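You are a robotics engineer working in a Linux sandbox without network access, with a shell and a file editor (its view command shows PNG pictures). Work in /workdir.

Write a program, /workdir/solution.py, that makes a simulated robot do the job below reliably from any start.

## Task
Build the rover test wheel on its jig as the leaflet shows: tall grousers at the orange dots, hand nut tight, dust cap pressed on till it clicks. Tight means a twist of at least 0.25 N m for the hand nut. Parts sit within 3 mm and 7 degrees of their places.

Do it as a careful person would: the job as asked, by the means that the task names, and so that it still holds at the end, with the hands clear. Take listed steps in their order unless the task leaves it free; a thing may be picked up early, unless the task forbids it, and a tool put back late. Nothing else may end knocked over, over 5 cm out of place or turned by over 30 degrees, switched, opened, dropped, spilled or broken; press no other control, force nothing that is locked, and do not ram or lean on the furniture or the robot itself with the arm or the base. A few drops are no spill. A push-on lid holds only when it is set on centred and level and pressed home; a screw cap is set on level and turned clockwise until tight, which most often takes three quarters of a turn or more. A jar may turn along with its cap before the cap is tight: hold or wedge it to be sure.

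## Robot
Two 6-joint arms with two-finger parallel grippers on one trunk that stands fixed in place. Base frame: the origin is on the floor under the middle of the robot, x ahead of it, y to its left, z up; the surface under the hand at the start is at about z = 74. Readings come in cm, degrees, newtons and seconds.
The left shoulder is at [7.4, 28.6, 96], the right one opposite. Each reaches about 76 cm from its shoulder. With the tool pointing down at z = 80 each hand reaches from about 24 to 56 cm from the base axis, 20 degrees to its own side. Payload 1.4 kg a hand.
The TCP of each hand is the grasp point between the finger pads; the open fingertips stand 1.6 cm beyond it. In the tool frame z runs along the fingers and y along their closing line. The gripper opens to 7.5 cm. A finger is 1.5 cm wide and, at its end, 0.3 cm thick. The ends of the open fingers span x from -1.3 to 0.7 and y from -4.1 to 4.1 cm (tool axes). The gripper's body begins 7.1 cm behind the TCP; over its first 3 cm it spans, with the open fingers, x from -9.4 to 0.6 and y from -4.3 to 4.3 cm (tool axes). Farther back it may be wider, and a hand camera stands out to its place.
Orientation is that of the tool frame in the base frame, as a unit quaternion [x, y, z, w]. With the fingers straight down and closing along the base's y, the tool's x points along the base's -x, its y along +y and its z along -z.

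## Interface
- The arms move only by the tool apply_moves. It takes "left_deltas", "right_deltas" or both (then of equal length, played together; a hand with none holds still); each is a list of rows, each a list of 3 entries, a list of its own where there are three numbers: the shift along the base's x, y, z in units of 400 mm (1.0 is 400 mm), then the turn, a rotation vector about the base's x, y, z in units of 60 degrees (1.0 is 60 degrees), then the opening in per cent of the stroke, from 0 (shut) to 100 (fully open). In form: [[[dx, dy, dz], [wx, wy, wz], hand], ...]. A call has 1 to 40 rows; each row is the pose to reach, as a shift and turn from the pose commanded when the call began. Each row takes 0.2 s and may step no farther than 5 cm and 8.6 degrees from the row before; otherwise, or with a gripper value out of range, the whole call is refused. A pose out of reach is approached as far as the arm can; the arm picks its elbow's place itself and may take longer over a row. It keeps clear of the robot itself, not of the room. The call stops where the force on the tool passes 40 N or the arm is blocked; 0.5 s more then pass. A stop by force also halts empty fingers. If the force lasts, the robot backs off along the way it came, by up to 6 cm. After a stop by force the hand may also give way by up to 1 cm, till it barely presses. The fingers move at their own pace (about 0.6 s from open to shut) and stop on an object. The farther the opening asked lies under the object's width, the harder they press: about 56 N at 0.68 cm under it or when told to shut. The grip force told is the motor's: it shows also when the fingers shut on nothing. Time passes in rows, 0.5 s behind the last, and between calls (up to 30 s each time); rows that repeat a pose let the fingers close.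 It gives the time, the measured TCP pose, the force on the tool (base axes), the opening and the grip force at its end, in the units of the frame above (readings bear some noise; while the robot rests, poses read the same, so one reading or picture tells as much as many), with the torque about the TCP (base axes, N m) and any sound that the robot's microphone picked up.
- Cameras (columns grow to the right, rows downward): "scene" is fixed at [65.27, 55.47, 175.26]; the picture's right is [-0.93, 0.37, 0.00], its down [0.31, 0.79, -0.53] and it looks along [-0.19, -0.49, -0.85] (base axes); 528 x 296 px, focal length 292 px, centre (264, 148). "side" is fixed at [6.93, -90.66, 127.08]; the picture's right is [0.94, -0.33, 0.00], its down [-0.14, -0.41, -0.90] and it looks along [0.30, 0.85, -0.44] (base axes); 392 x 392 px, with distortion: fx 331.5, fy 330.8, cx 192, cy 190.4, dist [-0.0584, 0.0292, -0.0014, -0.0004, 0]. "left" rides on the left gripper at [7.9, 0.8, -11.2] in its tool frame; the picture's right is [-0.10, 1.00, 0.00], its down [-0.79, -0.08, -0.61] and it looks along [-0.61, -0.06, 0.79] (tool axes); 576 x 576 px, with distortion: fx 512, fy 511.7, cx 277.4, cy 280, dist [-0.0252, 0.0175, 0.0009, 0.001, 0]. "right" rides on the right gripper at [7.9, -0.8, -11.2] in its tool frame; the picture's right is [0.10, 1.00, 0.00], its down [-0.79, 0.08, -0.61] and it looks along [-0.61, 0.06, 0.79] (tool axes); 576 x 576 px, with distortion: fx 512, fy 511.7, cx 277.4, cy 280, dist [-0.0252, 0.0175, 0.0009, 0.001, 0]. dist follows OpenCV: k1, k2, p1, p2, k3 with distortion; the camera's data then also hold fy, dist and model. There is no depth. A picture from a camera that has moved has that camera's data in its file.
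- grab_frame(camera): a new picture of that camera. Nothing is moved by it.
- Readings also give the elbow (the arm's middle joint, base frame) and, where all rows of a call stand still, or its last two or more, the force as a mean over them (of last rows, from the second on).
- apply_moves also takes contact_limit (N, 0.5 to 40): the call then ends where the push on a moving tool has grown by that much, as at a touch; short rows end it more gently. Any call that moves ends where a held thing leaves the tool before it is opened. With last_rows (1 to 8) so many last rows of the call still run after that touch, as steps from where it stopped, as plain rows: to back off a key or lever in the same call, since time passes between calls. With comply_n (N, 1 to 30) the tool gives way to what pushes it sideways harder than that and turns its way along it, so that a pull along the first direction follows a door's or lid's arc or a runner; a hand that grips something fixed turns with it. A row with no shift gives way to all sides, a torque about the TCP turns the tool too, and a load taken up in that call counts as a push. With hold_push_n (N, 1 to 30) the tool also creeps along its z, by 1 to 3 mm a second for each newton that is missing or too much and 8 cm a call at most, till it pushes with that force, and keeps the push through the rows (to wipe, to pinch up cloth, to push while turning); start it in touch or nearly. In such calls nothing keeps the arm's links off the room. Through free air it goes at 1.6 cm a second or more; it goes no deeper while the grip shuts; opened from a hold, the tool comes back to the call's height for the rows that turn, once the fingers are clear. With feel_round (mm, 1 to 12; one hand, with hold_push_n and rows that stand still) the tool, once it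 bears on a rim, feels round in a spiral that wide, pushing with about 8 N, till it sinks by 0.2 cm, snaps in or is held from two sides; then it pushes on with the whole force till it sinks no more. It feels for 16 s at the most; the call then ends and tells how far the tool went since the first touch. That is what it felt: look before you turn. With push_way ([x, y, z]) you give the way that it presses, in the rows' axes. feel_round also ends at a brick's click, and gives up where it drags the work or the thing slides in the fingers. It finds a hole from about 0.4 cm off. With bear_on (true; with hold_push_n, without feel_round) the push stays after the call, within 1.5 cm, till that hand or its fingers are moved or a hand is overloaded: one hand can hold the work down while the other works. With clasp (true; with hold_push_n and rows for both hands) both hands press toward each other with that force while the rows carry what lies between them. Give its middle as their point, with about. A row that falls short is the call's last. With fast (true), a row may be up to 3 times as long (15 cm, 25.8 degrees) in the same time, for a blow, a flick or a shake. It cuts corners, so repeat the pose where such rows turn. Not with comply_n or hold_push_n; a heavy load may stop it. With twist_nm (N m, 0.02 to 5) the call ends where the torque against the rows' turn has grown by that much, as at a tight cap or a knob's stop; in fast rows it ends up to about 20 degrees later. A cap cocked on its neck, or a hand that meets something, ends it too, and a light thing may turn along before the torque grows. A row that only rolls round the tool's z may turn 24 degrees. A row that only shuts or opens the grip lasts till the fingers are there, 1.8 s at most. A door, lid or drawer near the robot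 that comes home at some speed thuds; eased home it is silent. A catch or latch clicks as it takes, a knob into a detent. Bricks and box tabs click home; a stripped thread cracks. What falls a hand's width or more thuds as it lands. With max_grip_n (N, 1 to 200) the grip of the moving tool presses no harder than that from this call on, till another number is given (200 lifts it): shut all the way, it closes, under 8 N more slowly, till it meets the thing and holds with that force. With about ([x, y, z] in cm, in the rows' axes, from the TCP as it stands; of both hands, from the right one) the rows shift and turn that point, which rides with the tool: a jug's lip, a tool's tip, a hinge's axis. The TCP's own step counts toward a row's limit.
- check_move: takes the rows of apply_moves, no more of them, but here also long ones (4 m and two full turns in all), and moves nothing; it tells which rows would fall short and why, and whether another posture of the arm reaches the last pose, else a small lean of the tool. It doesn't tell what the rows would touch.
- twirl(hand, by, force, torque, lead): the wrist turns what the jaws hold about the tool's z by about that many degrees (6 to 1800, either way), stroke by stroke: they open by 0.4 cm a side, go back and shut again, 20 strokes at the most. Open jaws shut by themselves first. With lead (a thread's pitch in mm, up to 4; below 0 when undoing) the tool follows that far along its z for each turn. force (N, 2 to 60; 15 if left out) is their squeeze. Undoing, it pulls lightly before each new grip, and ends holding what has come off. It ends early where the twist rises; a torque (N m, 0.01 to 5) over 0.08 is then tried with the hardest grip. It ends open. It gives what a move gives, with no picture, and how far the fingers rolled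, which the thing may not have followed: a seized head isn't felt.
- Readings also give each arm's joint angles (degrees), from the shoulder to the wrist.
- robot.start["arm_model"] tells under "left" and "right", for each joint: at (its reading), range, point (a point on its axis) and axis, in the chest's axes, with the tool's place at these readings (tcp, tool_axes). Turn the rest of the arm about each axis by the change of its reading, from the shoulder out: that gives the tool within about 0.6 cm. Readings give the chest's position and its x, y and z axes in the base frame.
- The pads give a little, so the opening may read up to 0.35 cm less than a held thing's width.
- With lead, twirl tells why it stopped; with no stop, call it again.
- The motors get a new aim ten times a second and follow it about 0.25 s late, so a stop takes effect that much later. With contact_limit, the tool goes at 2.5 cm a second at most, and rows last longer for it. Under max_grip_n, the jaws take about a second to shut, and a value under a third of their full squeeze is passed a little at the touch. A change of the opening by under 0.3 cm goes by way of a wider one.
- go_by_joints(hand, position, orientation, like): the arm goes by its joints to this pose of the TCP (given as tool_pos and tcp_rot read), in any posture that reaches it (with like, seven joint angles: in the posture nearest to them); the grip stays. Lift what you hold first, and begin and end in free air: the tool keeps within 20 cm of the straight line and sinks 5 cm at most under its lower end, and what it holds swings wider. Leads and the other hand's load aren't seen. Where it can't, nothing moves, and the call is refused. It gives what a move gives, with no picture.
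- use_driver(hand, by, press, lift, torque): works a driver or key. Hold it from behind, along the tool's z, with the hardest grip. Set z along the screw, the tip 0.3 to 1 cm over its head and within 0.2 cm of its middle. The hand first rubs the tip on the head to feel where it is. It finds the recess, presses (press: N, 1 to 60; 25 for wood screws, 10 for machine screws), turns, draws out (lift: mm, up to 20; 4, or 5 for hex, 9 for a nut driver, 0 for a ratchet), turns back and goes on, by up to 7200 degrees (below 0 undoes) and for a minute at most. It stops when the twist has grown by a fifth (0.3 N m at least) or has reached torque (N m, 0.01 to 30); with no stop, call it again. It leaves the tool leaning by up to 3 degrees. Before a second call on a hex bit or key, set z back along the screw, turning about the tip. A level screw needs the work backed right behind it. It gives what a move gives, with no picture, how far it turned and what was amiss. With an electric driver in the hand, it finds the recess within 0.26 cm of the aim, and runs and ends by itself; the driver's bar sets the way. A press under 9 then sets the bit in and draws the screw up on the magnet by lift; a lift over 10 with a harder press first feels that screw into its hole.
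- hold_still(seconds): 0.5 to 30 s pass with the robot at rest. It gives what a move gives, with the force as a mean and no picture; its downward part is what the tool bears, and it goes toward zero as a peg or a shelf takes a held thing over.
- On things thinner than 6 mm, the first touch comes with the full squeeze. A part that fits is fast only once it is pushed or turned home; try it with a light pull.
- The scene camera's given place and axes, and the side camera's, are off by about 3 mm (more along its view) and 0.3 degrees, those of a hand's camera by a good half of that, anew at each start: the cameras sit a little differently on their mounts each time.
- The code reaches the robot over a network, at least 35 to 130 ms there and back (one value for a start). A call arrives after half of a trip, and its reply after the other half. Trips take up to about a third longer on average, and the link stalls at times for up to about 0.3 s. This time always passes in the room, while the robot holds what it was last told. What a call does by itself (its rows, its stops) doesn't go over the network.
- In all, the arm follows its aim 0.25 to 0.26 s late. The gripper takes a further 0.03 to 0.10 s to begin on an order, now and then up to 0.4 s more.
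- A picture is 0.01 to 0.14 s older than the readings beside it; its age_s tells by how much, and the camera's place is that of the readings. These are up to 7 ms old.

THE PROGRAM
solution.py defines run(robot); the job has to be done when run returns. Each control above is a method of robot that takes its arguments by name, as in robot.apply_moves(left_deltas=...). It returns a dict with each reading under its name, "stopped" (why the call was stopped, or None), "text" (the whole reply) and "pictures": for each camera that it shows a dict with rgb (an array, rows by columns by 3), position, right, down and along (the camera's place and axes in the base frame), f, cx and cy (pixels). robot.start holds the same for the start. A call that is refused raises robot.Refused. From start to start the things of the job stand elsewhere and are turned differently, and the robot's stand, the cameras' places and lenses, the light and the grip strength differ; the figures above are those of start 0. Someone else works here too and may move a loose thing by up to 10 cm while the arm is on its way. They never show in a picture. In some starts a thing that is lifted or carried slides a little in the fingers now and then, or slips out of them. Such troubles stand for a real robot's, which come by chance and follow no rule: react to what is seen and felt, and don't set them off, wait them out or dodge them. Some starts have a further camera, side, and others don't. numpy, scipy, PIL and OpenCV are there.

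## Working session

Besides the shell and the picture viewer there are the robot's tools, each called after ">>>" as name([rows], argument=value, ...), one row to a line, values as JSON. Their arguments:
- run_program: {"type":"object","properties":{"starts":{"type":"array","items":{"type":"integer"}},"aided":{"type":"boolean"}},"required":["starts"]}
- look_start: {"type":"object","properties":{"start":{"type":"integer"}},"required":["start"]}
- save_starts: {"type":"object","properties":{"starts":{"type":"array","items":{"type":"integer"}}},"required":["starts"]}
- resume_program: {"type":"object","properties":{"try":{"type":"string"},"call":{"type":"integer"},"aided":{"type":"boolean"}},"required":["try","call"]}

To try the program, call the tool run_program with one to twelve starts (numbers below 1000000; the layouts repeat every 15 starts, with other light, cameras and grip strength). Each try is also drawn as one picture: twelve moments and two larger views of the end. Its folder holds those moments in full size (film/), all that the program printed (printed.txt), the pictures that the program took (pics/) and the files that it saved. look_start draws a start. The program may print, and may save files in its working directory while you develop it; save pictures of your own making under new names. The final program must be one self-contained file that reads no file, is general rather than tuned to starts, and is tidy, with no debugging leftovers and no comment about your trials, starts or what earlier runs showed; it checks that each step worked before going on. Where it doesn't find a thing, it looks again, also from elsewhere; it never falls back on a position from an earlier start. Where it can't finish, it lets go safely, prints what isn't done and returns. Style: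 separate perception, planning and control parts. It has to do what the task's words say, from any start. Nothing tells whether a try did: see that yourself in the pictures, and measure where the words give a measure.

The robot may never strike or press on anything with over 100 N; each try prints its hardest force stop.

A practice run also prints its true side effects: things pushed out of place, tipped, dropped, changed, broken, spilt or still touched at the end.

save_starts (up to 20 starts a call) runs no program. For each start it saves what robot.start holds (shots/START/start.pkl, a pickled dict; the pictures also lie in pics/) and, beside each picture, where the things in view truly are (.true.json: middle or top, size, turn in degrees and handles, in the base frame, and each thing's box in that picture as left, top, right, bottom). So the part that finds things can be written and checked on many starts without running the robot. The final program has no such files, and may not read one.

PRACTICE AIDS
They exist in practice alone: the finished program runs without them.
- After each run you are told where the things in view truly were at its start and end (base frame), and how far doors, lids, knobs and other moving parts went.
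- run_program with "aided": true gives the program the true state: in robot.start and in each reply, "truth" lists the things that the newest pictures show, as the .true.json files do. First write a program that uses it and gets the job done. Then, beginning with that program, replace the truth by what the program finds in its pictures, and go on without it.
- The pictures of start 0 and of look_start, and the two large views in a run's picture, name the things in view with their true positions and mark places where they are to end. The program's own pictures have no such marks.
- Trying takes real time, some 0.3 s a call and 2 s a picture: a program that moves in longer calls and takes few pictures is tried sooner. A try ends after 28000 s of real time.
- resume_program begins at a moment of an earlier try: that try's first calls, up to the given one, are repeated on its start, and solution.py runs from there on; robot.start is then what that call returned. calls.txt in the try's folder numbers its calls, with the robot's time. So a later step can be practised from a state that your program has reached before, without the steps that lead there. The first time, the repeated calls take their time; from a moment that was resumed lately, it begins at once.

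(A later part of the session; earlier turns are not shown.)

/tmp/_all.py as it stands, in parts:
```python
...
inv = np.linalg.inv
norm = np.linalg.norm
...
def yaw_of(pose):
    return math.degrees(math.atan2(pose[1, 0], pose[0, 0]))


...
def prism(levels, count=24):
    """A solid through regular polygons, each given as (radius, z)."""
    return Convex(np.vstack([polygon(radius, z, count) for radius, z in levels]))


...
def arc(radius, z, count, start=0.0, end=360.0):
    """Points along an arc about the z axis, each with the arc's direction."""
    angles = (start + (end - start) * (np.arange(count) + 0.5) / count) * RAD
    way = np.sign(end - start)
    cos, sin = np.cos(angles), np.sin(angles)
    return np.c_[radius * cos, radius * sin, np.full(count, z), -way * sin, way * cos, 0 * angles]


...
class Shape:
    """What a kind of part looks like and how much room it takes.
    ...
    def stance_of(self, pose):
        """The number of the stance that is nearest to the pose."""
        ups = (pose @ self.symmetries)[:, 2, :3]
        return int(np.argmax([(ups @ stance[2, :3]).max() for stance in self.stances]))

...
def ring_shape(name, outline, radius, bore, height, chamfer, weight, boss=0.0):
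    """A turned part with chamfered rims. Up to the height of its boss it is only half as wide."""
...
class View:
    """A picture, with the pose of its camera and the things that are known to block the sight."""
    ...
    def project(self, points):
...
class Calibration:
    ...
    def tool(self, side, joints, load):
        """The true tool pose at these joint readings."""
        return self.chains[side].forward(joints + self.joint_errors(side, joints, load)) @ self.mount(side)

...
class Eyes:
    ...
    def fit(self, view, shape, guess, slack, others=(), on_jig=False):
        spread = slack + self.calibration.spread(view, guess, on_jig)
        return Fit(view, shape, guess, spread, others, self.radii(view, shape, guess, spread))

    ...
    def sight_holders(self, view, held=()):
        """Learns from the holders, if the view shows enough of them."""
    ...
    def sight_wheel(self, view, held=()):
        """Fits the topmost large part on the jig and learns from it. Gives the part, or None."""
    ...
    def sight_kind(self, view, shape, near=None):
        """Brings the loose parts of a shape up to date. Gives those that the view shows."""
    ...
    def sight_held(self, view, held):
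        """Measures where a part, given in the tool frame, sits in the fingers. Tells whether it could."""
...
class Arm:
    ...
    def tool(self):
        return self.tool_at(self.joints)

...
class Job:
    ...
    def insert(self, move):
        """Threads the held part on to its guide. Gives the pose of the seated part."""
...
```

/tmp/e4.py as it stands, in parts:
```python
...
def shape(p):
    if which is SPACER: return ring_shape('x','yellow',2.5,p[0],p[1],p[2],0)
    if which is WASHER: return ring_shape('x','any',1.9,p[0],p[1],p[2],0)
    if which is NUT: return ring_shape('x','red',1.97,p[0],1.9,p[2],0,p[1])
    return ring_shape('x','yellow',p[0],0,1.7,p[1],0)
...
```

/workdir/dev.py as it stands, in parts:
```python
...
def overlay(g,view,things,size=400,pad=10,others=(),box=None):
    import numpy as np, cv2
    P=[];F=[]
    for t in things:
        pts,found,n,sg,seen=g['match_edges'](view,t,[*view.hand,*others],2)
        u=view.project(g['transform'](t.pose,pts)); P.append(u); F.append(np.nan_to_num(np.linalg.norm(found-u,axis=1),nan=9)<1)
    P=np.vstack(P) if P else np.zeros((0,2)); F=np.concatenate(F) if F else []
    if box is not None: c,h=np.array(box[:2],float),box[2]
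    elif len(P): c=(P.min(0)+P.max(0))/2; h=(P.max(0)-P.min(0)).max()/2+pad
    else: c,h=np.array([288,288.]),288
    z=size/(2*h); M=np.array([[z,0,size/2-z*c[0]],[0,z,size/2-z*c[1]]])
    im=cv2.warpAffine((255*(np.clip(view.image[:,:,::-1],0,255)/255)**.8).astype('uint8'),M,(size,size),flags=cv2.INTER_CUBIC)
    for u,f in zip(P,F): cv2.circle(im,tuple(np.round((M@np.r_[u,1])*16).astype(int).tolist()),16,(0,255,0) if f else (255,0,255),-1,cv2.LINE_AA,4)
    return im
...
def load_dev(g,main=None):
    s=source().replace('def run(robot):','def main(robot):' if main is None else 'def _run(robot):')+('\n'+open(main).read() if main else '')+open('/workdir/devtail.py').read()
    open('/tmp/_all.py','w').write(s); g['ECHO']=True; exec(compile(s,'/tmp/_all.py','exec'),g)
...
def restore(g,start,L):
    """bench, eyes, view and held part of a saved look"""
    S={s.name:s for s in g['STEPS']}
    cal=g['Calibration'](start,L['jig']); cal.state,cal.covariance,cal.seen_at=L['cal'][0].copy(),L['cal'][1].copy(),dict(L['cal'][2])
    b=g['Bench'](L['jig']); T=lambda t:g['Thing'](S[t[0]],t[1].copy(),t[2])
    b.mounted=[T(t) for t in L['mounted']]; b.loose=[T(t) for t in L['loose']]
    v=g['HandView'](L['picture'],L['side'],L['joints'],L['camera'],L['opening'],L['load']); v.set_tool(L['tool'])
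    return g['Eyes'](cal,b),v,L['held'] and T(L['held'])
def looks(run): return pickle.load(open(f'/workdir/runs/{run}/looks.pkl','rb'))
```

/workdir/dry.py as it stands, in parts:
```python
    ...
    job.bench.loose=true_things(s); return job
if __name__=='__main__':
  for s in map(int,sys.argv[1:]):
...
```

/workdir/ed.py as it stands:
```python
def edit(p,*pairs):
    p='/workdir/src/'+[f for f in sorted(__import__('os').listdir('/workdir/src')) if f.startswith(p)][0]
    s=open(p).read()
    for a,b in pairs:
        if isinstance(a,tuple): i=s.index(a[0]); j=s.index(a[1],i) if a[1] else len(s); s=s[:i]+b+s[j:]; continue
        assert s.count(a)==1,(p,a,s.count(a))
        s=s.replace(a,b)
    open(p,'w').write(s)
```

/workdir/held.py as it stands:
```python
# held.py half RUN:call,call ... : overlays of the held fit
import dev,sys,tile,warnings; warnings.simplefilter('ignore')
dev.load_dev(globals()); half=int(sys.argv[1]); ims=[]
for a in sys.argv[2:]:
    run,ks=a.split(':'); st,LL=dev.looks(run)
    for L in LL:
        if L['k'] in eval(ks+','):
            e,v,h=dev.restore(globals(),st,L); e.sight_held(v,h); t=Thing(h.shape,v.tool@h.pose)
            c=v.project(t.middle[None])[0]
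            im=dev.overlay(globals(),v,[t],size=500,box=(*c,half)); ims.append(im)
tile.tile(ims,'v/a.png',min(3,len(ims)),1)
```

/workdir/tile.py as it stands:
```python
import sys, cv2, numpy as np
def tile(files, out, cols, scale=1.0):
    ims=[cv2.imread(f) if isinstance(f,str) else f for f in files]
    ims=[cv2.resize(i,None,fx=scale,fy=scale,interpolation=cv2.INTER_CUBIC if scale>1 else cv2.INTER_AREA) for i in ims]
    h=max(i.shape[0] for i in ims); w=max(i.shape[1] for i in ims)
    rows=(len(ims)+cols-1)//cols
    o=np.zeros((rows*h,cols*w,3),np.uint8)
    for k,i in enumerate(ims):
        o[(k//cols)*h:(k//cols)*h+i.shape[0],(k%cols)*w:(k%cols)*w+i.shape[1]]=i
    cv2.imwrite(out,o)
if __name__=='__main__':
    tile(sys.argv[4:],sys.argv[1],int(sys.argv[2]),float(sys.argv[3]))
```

View /workdir/v/a.png

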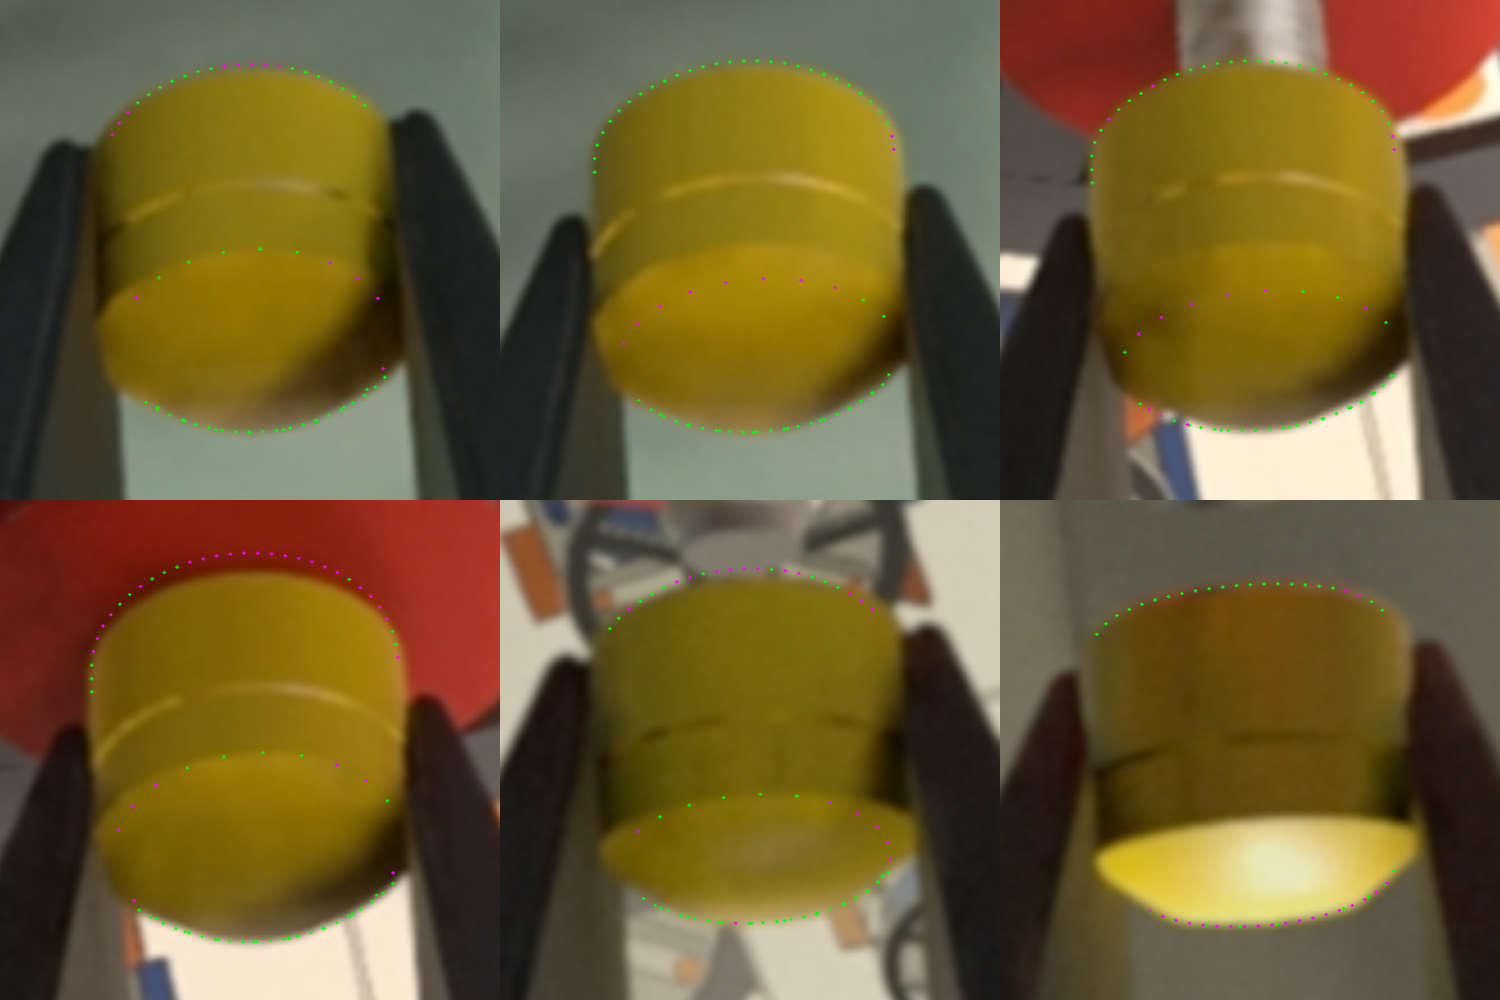

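```bash
cd /workdir; cat > bias.py <<'E'
import dev,sys,warnings,pickle; warnings.simplefilter('ignore')
def gather(g,runs):
    np=g['np']; D=[]
    for run in runs:
        st,LL=dev.looks(run); prior=None
        for L in LL:
            if not L['held']: prior=None; continue
            if prior is None: prior=L['held'][1]
            if not L['truth']: continue
            e,v,h=dev.restore(g,st,L); m=g['transform'](v.tool@h.pose,[h.shape.middle])[0]
            if np.linalg.norm((m-L['jig'][:3,3])[:2])>11 or m[2]<85.5: continue
            if h.shape is g['CAP'] and m[2]<89.6: continue
            T=[t for t in L['truth'] if h.shape.name in t['name']]
            if not T: continue
            t=min(T,key=lambda t:np.linalg.norm(m-t['centre']))
            if np.linalg.norm(m-t['centre'])>2.5: continue
            j=L['jig'][:3,3]; hub=np.array([min((45.5,50.5,55.5),key=lambda x:abs(x-j[0])),min((-6.8,-1.8,3.2,8.2),key=lambda y:abs(y-j[1])),75])
            D.append((run,st,L,np.array(t['centre'])-hub,prior))
    return D
def errors(g,D,names=None,fresh=False):
    np=g['np']; R={}
    for run,st,L,true,prior in D:
        if names and not any(n in L['held'][0] for n in names): continue
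        e,v,h=dev.restore(g,st,L)
        if fresh: h.pose=prior.copy()
        f=e.sight_held(v,h); e.sight_wheel(v,[g['Thing'](h.shape,v.tool@h.pose)])
        J=np.linalg.inv(e.bench.jig.pose); m=g['transform'](J@v.tool@h.pose,[h.shape.middle])[0]
        m0=g['transform'](J@v.tool@prior,[h.shape.middle])[0]
        cam=J@v.pose; ray=g['unit'](m-cam[:3,3]); side=g['unit'](np.cross(ray,[0,0,1])); B=np.array([ray,side,np.cross(side,ray)])
        R.setdefault(h.shape.name,[]).append([*(B@(true-m)),*(B@(true-m0)),f.support if f else 0,f.error if f else 0,np.degrees(np.arccos(abs((v.tool@h.pose)[2,2])))])
    return {k:np.array(v) for k,v in R.items()}
def report(R):
    import numpy as np
    for k,v in R.items(): print('%-14s n%3d fit'%(k,len(v)),np.median(v[:,:3],0),'sd',v[:,:3].std(0),'| prior',np.median(v[:,3:6],0),'sd',v[:,3:6].std(0),'| sup',v[:,6:].mean(0))
RUNS=['014_start0','014_start1','014_start2','014_start4']
if __name__=='__main__':
    dev.load_dev(globals()); note=lambda *a:None
    report(errors(globals(),gather(globals(),sys.argv[1:] or RUNS)))
E
time python bias.py
```

```text
hub spacer     n  5 fit [-0.24 -0.03 -0.01] sd [0.04 0.06 0.02] | prior [-0.18 -0.03  0.04] sd [0.05 0.06 0.05] | sup [0.87 0.2  1.02]
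wheel drum     n  5 fit [ 0.01  0.01 -0.03] sd [0.03 0.07 0.03] | prior [-0.04 -0.01  0.04] sd [0.05 0.07 0.07] | sup [0.88 0.22 0.23]
tall grouser   n 43 fit [-0.08 -0.02 -0.03] sd [0.06 0.04 0.06] | prior [-0.12 -0.01  0.08] sd [0.19 0.04 0.16] | sup [0.91 0.15 0.55]
short grouser  n 36 fit [-0.14 -0.01 -0.03] sd [0.11 0.05 0.06] | prior [-0.08 -0.    0.05] sd [0.21 0.06 0.13] | sup [0.88 0.16 0.95]
wheel cover    n  2 fit [ 0.07 -0.04  0.04] sd [0.01 0.04 0.  ] | prior [ 0.1  -0.07 -0.  ] sd [0.05 0.04 0.05] | sup [0.81 0.45 0.15]
washer         n  4 fit [ 0.06 -0.03 -0.05] sd [0.02 0.04 0.04] | prior [ 0.   -0.04  0.01] sd [0.06 0.04 0.06] | sup [0.92 0.13 0.16]
hand nut       n  4 fit [ 0.    0.   -0.05] sd [0.04 0.03 0.03] | prior [0.07 0.   0.06] sd [0.12 0.03 0.04] | sup [0.87 0.16 0.24]
dust cap       n 15 fit [-0.84  0.03  0.07] sd [0.22 0.04 0.07] | prior [-0.28  0.05  0.17] sd [0.16 0.06 0.1 ] | sup [0.68 0.34 5.43]
real	0m30.298s
user	0m30.016s
sys	0m0.432s
```

```bash
cd /workdir; cat runs/014*/notes.txt | grep ' miss' | awk '{print $NF, $(NF-1)}' | sort | awk '{a[$1]=a[$1]" "$2} END{for(k in a) print k":"a[k]}'; python held.py 110 014_start4:41 014_start2:216,229 014_start1:180,222,208
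```

```text
4.98: 4.83 4.84 4.85 4.86
1.40: 1.28 1.28 1.28 1.29 1.29 1.30 1.30 1.38 1.38 1.38 1.39
1.99: 1.86 1.86 1.86 1.86 1.86 1.89 1.89
3.93: 3.80 3.86 3.89
2.10: 1.99 1.99 2.00 2.00 2.00 2.00 2.01 2.01 2.01 2.01 2.01 2.01 2.02 2.02
3.00: 2.89 2.90 2.90 2.90 2.90 2.91 2.91 2.91 2.91 2.91 2.91 2.91 2.91 2.91 2.92 2.94 2.96
4.76: 4.64 4.64
3.79: 3.67 3.68
[0 t0 cpu1]   held 0.88 100.00 [-0.01 -0.05 -0.03  0.36 -0.11 -0.01]
[0 t0 cpu1]   held 0.88 107.00 [ 0.01  0.02 -0.03 -0.27  0.05  0.98]
[0 t0 cpu1]   held 0.80 77.00 [ 0.04 -0.01  0.33  0.39  1.65 -0.29]
```

```bash
cd /workdir; sed -n '/^\[204 /,/^\[254 /p' runs/014_start1/notes.txt | grep -v holders | sed 's/ cpu[0-9]*//; s/  */ /g' | cut -c1-150; python - <<'E'
import dev
for r in ('014_start4','014_start2','014_start1'):
    print(r,[(L['k']) for L in dev.looks(r)[1] if L['held'] and L['held'][0] in('hub spacer','short grouser')])
E
```

```text
[204 t415] pick left short grouser [37.78 -7.37 77.82] change [ 0.16 -0.09 0.1 -0.03 0.21 0.54] cost 0.97 seat
[206 t420] miss [-0.03 -0.15 -0.08] width 1.28 1.40
[208 t421] held 0.80 77.00 [ 0.04 -0.01 0.33 0.39 1.65 -0.29]
[210 t426] held 0.74 70.00 [-0.07 0.03 -0.08 0.33 -0.53 -0.39]
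[210 t426] TRUE-mine [0.11 0.02 0.06] z 86.80 tilt 1 cam [-0.65 0.05 -0.76]
[210 t426] err [-0.04 -0.25 -0.36 0.11 -0.47 -1.62] wheel drum
[212 t429] held 0.71 73.00 [ 0.17 -0.03 -0.15 -1.36 -7.85 0.21]
[212 t429] TRUE-mine [-0.08 0.07 0.08] z 87.10 tilt 1 cam [-0.65 0.03 -0.76]
[212 t429] err [ 0.17 -0.04 -0.22 -1.22 -7.84 0.3 ] wheel drum
[213 t433] err [-0.01 0.03 0.23 0.08 0.03 -0.06] wheel drum
[214 t434] lower 4.40 [-0.07 -0.09 0.86 -0.12 0.14 0.09]
[215 t440] FEEL (0.25, 0.5) [-0.32 0.15 0.93 0.08 0.83 0.05]
[216 t446] FEEL (0.5, 0.8) [-0.38 0.08 0.95 0.08 1.08 0.05]
[219 t449] held 0.69 64.00 [-0.39 0.05 -0.02 0.37 6.48 -0.13]
[219 t449] TRUE-mine [ 0.35 -0.13 0.24] z 87.30 tilt 8 cam [-0.76 0.06 -0.65]
[219 t449] err [-0.47 0.13 0.07 0.72 6.67 -0.47] wheel drum
[221 t453] held 0.77 71.00 [-0.06 -0.01 -0.05 0.46 -0.17 1.03]
[221 t453] TRUE-mine [ 0.39 -0.1 0.29] z 87.10 tilt 1 cam [-0.67 0.04 -0.74]
[221 t453] err [ 0.07 -0.16 -0.31 0.18 -0.49 0.94] wheel drum
[222 t456] err [0.02 0.16 0.07 0.17 0.07 0.01] wheel drum
[223 t458] err [-0.05 0.03 -0.05 0.04 0.09 -0.2 ] wheel drum
[224 t460] lower 4.40 [-0.04 -0.06 0.68 0.07 0.09 -0.08]
[225 t461] lower 2.40 [ 0.01 -0.07 2.51 0.4 1. -0.13]
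[226 t462] SOUND ['heard: thud']
[228 t463] seated short grouser (0.28, 32.0, array([-0.01, 0.06, 5.08, 1.4 , 0.3 , 0.4 ]))
[230 t467] seated short grouser (0.16, 10.0, array([-0.01, -0.05, 0.25, -0.11, 0.21, 0.35]))
[232 t472] seated short grouser (0.0, 0.0, array([-0.01, -0.02, -0.04, 0.01, -0.02, -0.01]))
[232 t472] STANDING None
[232 t472] snap 232
[234 t476] pick left short grouser [ 41.55 -27.66 78.11] change [ 2.03 0.23 0.27 -0.53 -0.68 -156.72] cost 1.16 seat
[234 t476] TROUBLE the short grouser has moved
[235 t478] snap 235
[238 t488] pick right short grouser [ 41.93 -26.42 77.71] change [ 0.84 -0.99 -0.39 0.32 0.52 155.64] cost 1.52 seat
[238 t488] TROUBLE the short grouser has moved
[239 t490] snap 239
[242 t499] pick left short grouser [ 41.78 -27.9 78.11] change [-0.67 -1.64 0.4 -0.24 0.24 18.37] cost 1.22 seat
[242 t499] TROUBLE the short grouser has moved
[243 t501] snap 243
[245 t504] pick left short grouser [ 41.99 -27.36 78.02] change [ 0.59 -0.12 -0.08 -0.16 0.03 22.21] cost 1.24 seat
[245 t504] TROUBLE the short grouser has moved
[246 t506] snap 246
[248 t509] pick left short grouser [ 42.62 -27.65 77.99] change [ 2.01 -1.17 -0.03 -0.19 0.5 153.57] cost 1.87 seat
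[248 t509] TROUBLE the short grouser has moved
[249 t510] snap 249
[252 t521] pick right short grouser [ 41.82 -26.36 77.79] change [ 1.94 -1.7 -0.19 -0. 0.89 169.55] cost 1.61 seat
[252 t521] TROUBLE the short grouser has moved
[253 t522] Traceback (most recent call last):
 File "solution.py", line 2332, in run
 try: main(logged)
 ~~~~^^^^^^^^
 File "solution.py", line 2264, in main
 job.install(shape)
 ~~~~~~~~~~~^^^^^^^
 File "solution.py", line 2238, in install
 self.pick(move)
 ~~~~~~~~~^^^^^^
 File "solution.py", line 2327, in call
 snapshot(job); note('snap', len(LOG)); r = pick(job, move); snapshot(job); return r
 ~~~~^^^^^^^^^^^
 File "solution.py", line 2006, in pick
 raise Trouble(f"the {thing.shape.name} has moved")
<run_path>.Trouble: the short grouser has moved

014_start4 [40, 42, 163, 166, 177, 179, 181, 192, 194, 196, 211, 213, 215, 228, 230, 232, 250, 252, 254]
014_start2 [40, 42, 44, 161, 163, 165, 178, 180, 182, 197, 199, 201, 214, 216, 218, 230, 232, 234]
014_start1 [40, 42, 178, 180, 182, 193, 195, 197, 208, 210, 212, 219, 221]
```

```bash
cd /workdir; cat > loose.py <<'E'
# loose.py half shape x,y RUN:call,call ... : overlays of the loose-part fits
import dev,sys,tile,warnings; warnings.simplefilter('ignore')
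dev.load_dev(globals()); half=int(sys.argv[1]); sh=eval(sys.argv[2]); P=np.array([*eval(sys.argv[3]),77.]); ims=[]
for a in sys.argv[4:]:
    run,ks=a.split(':'); st,LL=dev.looks(run)
    for L in LL:
        if L['k'] in eval(ks+','):
            e,v,h=dev.restore(globals(),st,L); e.sight_holders(v); found=e.sight_kind(v,sh,P)
            print(L['k'],[(t.middle,round(yaw_of(t.pose)),t.shape.stance_of(t.pose)) for t in found])
            ims.append(dev.overlay(globals(),v,found,size=500,box=(*v.project(P[None])[0],half)))
tile.tile(ims,'v/a.png',min(3,len(ims)),1)
E
python loose.py 90 SHORT 40.6,-27.6 014_start1:234,238,242,245,248,252
```

```text
[0 t0 cpu1]   holders 0.00 0.00 [ 0.  0.  0.  0.  0. -0.]
234 [(array([ 41.55, -27.66,  78.11]), -133, 0)]
[0 t0 cpu1]   holders 1.00 32.00 [ 0.13  0.16  0.13  0.15 -0.11  0.08]
238 [(array([ 41.93, -26.42,  77.71]), 23, 0)]
[0 t0 cpu1]   holders 0.30 10.00 [ 0.04  0.09  0.03  0.03 -0.04  0.09]
242 [(array([ 41.78, -27.9 ,  78.11]), 41, 0)]
[0 t0 cpu1]   holders 0.00 0.00 [ 0.  0.  0.  0.  0. -0.]
245 [(array([ 41.99, -27.36,  78.02]), 64, 0)]
[0 t0 cpu2]   holders 0.00 0.00 [ 0.01 -0.16  0.   -0.19 -0.04 -0.07]
248 [(array([ 42.62, -27.65,  77.99]), -143, 0)]
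[0 t0 cpu2]   holders 0.00 0.00 [ 0.  0.  0.  0.  0. -0.]
252 [(array([ 41.82, -26.36,  77.79]), 27, 0)]
```

View /workdir/v/a.png

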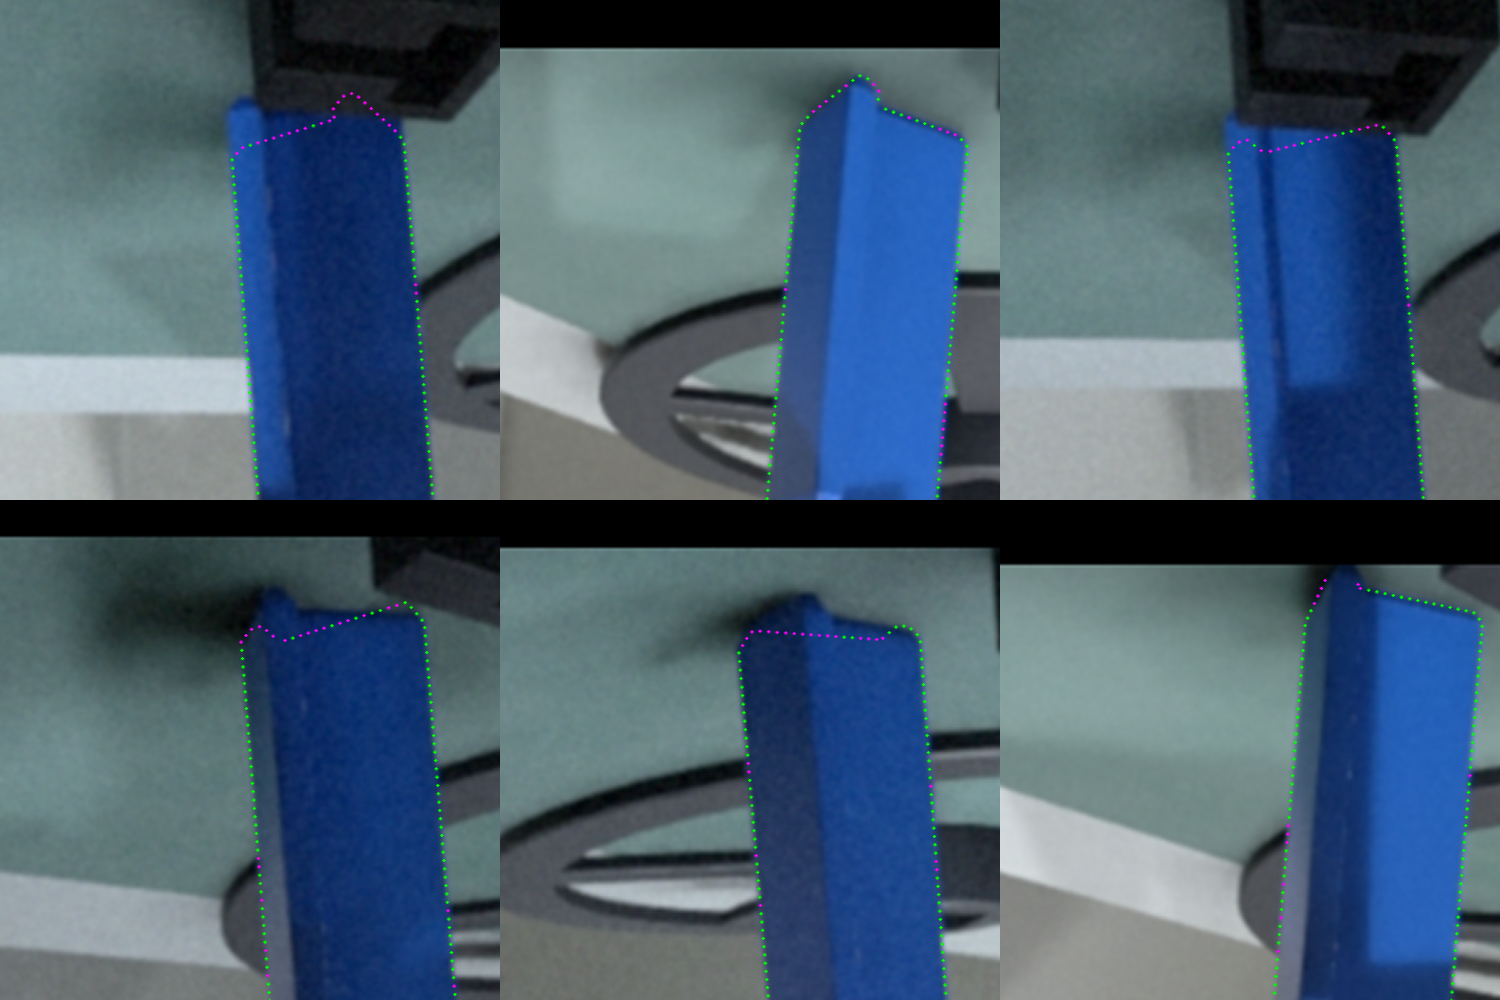

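```bash
cd /workdir; python loose.py 130 SHORT 29.7,-22.8 014_start0:240,243,245; cp v/a.png v/b.png; python held.py 130 014_start1:210,212,221; python tile.py v/a.png 1 1 v/b.png v/a.png
```

```text
[0 t0 cpu1]   holders 0.96 248.00 [ 0.   -0.02 -0.01  0.03  0.    0.03]
240 []
[0 t0 cpu1]   holders 0.91 191.00 [-0.01 -0.   -0.01 -0.01  0.    0.  ]
243 [(array([ 29.94, -22.31,  77.77]), -179, 0)]
[0 t0 cpu1]   holders 0.96 248.00 [ 0.    0.   -0.02  0.02  0.02  0.01]
245 []
[0 t0 cpu2]   held 0.74 70.00 [-0.07  0.03 -0.08  0.33 -0.53 -0.39]
[0 t0 cpu2]   held 0.71 73.00 [ 0.17 -0.03 -0.15 -1.36 -7.85  0.21]
[0 t0 cpu3]   held 0.77 71.00 [-0.06 -0.01 -0.05  0.46 -0.17  1.03]
```

View /workdir/v/a.png

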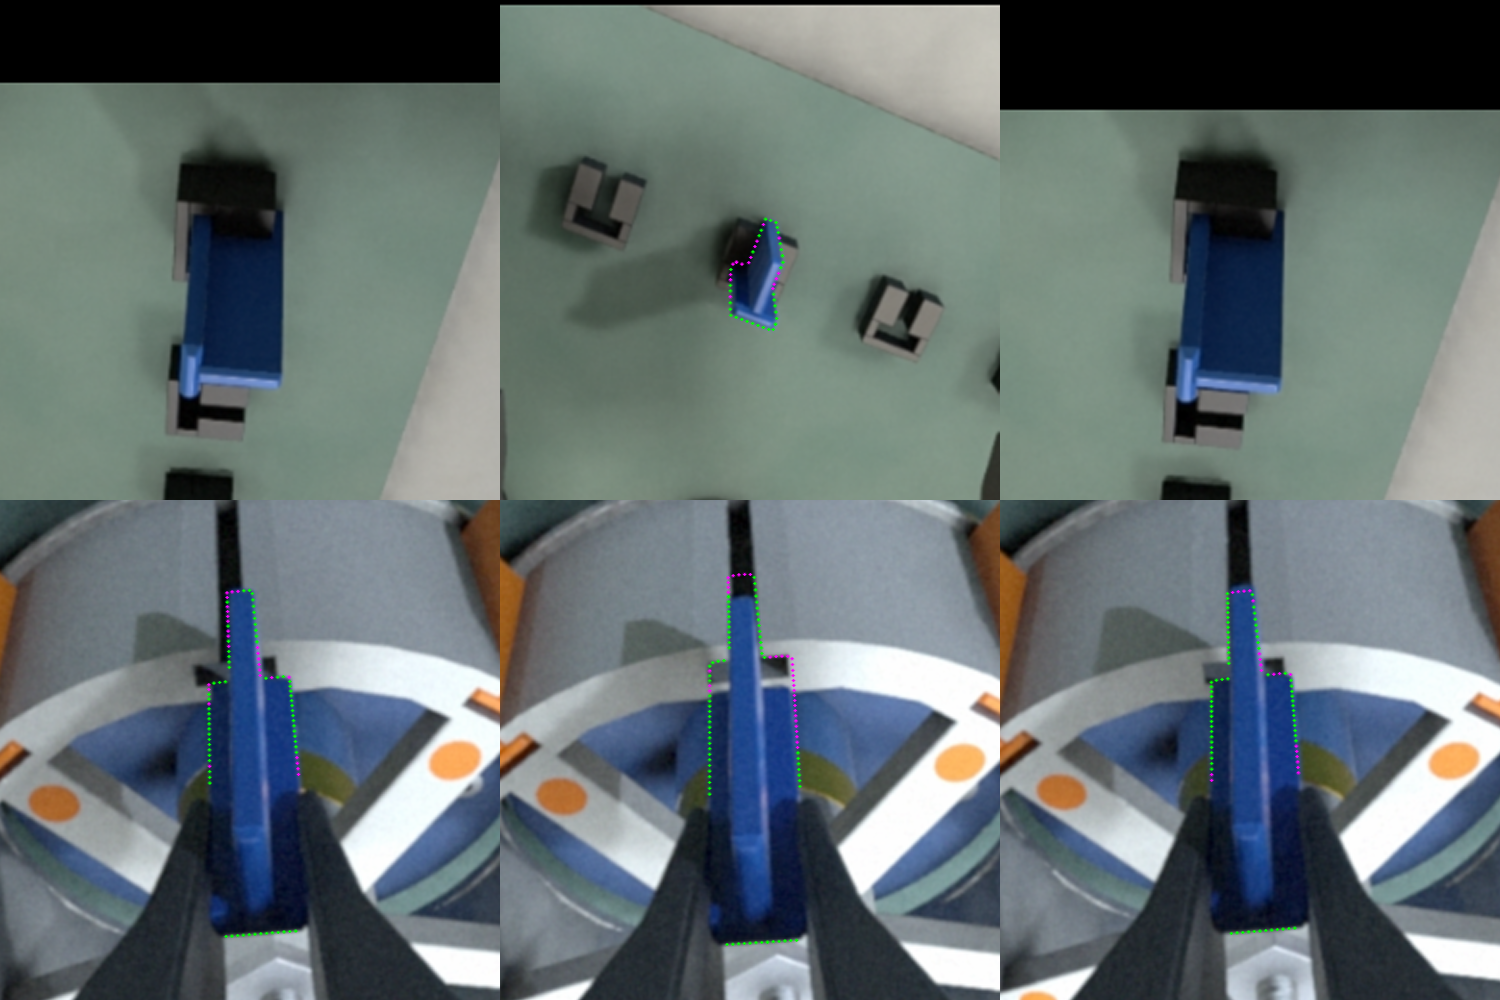

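```bash
cd /workdir; python - <<'E'
from ed import edit
edit('c',('''JIG, HOLDERS, DRUM, COVER =''','''def cap_shape():
    """A short tube under a shallow dome."""
    solids = [prism([(0.96, 0), (0.985, 0.03), (0.985, CAP_DOME[0])] + CAP_DOME[1], 40)]
    return Shape("dust cap", solids, [("any", arc(0.985, CAP_DOME[0], 30))], "yellow", weight=0.005)


CAP_DOME = 1.4, [(0.75, 1.57), (0.4, 1.7)]
JIG, HOLDERS, DRUM, COVER ='''),
('CAP = ring_shape("dust cap", "yellow", 1.0, 0, 1.7, 0.12, 0.005)','CAP = cap_shape()'))
edit('d',('''[:, None] * normals[tinted]
    signed''','''[:, None] * normals[tinted]
        found[tinted] += RIM * normals[tinted]
    signed'''),('class View:','RIM = 0.0\n\n\nclass View:'))
edit('e',('''            best = max([best, *map(attempt, slides)], key=lambda fit: fit.count * fit.support)
''','''            slid = max(map(attempt, slides), key=lambda fit: fit.count * fit.support)
            best = slid if slid.support > best.support + 0.15 else best
'''))
E
cat > /tmp/t1.py <<'E'
import sys; sys.path.insert(0,'/workdir')
from bias import *
dev.load_dev(globals()); note=lambda *a:None
D=gather(globals(),RUNS)
for RIM in (0,0.25):
    print(RIM); report(errors(globals(),D,('grouser','spacer','cap','nut'),fresh=True))
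E
python /tmp/t1.py
```

```text
0
hub spacer     n  5 fit [-0.19 -0.03 -0.01] sd [0.04 0.06 0.03] | prior [-0.18 -0.03  0.04] sd [0.05 0.06 0.05] | sup [0.91 0.17 0.73]
tall grouser   n 43 fit [-0.09 -0.02 -0.03] sd [0.08 0.04 0.06] | prior [-0.12 -0.01  0.08] sd [0.19 0.04 0.16] | sup [0.89 0.17 0.74]
short grouser  n 36 fit [-0.13 -0.01 -0.04] sd [0.12 0.04 0.06] | prior [-0.08 -0.    0.05] sd [0.21 0.06 0.13] | sup [0.87 0.16 0.81]
hand nut       n  4 fit [ 0.01  0.   -0.05] sd [0.04 0.03 0.03] | prior [0.07 0.   0.06] sd [0.12 0.03 0.04] | sup [0.87 0.15 0.25]
dust cap       n 15 fit [-0.    0.03 -0.06] sd [0.06 0.05 0.06] | prior [-0.28  0.05  0.17] sd [0.16 0.06 0.1 ] | sup [ 0.78  0.31 17.34]
0.25
hub spacer     n  5 fit [-0.15 -0.03 -0.01] sd [0.04 0.06 0.03] | prior [-0.18 -0.03  0.04] sd [0.05 0.06 0.05] | sup [0.91 0.18 0.72]
tall grouser   n 43 fit [-0.02 -0.02 -0.03] sd [0.08 0.04 0.06] | prior [-0.12 -0.01  0.08] sd [0.19 0.04 0.16] | sup [0.88 0.17 0.72]
short grouser  n 36 fit [-0.04 -0.01 -0.03] sd [0.12 0.04 0.06] | prior [-0.08 -0.01  0.05] sd [0.21 0.06 0.13] | sup [0.86 0.16 0.84]
hand nut       n  4 fit [ 0.05  0.   -0.05] sd [0.04 0.03 0.03] | prior [0.07 0.   0.06] sd [0.12 0.03 0.04] | sup [0.87 0.16 0.25]
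dust cap       n 15 fit [ 0.06  0.02 -0.06] sd [0.08 0.05 0.06] | prior [-0.28  0.05  0.17] sd [0.16 0.06 0.1 ] | sup [ 0.75  0.35 17.27]
```

```bash
cd /workdir; cat > /tmp/t1.py <<'E'
import sys; sys.path.insert(0,'/workdir')
from bias import *
dev.load_dev(globals()); note=lambda *a:None
D=gather(globals(),RUNS); RIM=0.25
init=View.__init__
def ini(s,p):
    init(s,p)
    if GAMMA!=1:
        lin=cv2.GaussianBlur((np.asarray(p['rgb'],np.float32)/255)**GAMMA,(0,0),0.6)
        s.features['lin']=lin*400
View.__init__=ini
fe=View.find_edges
View.find_edges=lambda s,f,p,n,r: fe(s,'lin' if (GAMMA!=1 and f=='any' and r==1.5) else f,p,n,r)
for GAMMA in (1,2.2):
    print(GAMMA)
    for run in RUNS:
        R=errors(globals(),[d for d in D if d[0]==run],('grouser',),fresh=True)
        for k,v in R.items(): print(run[-1],k[:5],v[:,0])
E
python /tmp/t1.py
```

```text
1
0 tall  [ 0.02  0.02 -0.03  0.03 -0.07 -0.01 -0.02 -0.08 -0.01 -0.11]
0 short [ 0.13  0.18 -0.   -0.01 -0.06 -0.03 -0.07 -0.04]
1 tall  [-0.02 -0.02  0.01 -0.01 -0.01  0.01 -0.09 -0.08  0.11  0.11  0.09  0.16 -0.09 -0.1 ]
1 short [-0.1  -0.12 -0.11 -0.2  -0.24 -0.32 -0.33 -0.23]
2 tall  [ 0.06 -0.01  0.02  0.03 -0.    0.04 -0.1  -0.03 -0.17 -0.05]
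2 short [-0.01  0.02 -0.14 -0.09  0.01 -0.02 -0.11 -0.16 -0.05 -0.06]
4 tall  [-0.05 -0.03  0.02 -0.03  0.06 -0.08 -0.06 -0.25 -0.18]
4 short [-0.02 -0.01  0.08  0.12  0.02  0.09  0.03 -0.02 -0.25 -0.16]
2.2
0 tall  [ 0.04  0.    0.03  0.08 -0.06  0.    0.04  0.01  0.   -0.08]
0 short [ 0.22  0.21  0.05  0.01 -0.01  0.02 -0.01  0.  ]
1 tall  [ 0.01  0.01  0.04  0.05  0.02 -0.01 -0.03 -0.05  0.23  0.26  0.24  0.27  0.01  0.07]
1 short [ 0.04 -0.02  0.   -0.1  -0.09 -0.   -0.22 -0.09]
2 tall  [ 0.13  0.05  0.08  0.09  0.09  0.19 -0.02  0.05 -0.07  0.02]
2 short [ 0.05  0.09 -0.05 -0.06  0.1   0.07  0.05 -0.03  0.1   0.12]
4 tall  [-0.01  0.05  0.09 -0.05  0.07 -0.02  0.04 -0.2  -0.15]
4 short [ 0.03  0.06  0.13  0.18  0.13  0.19  0.09  0.03 -0.26 -0.07]
```

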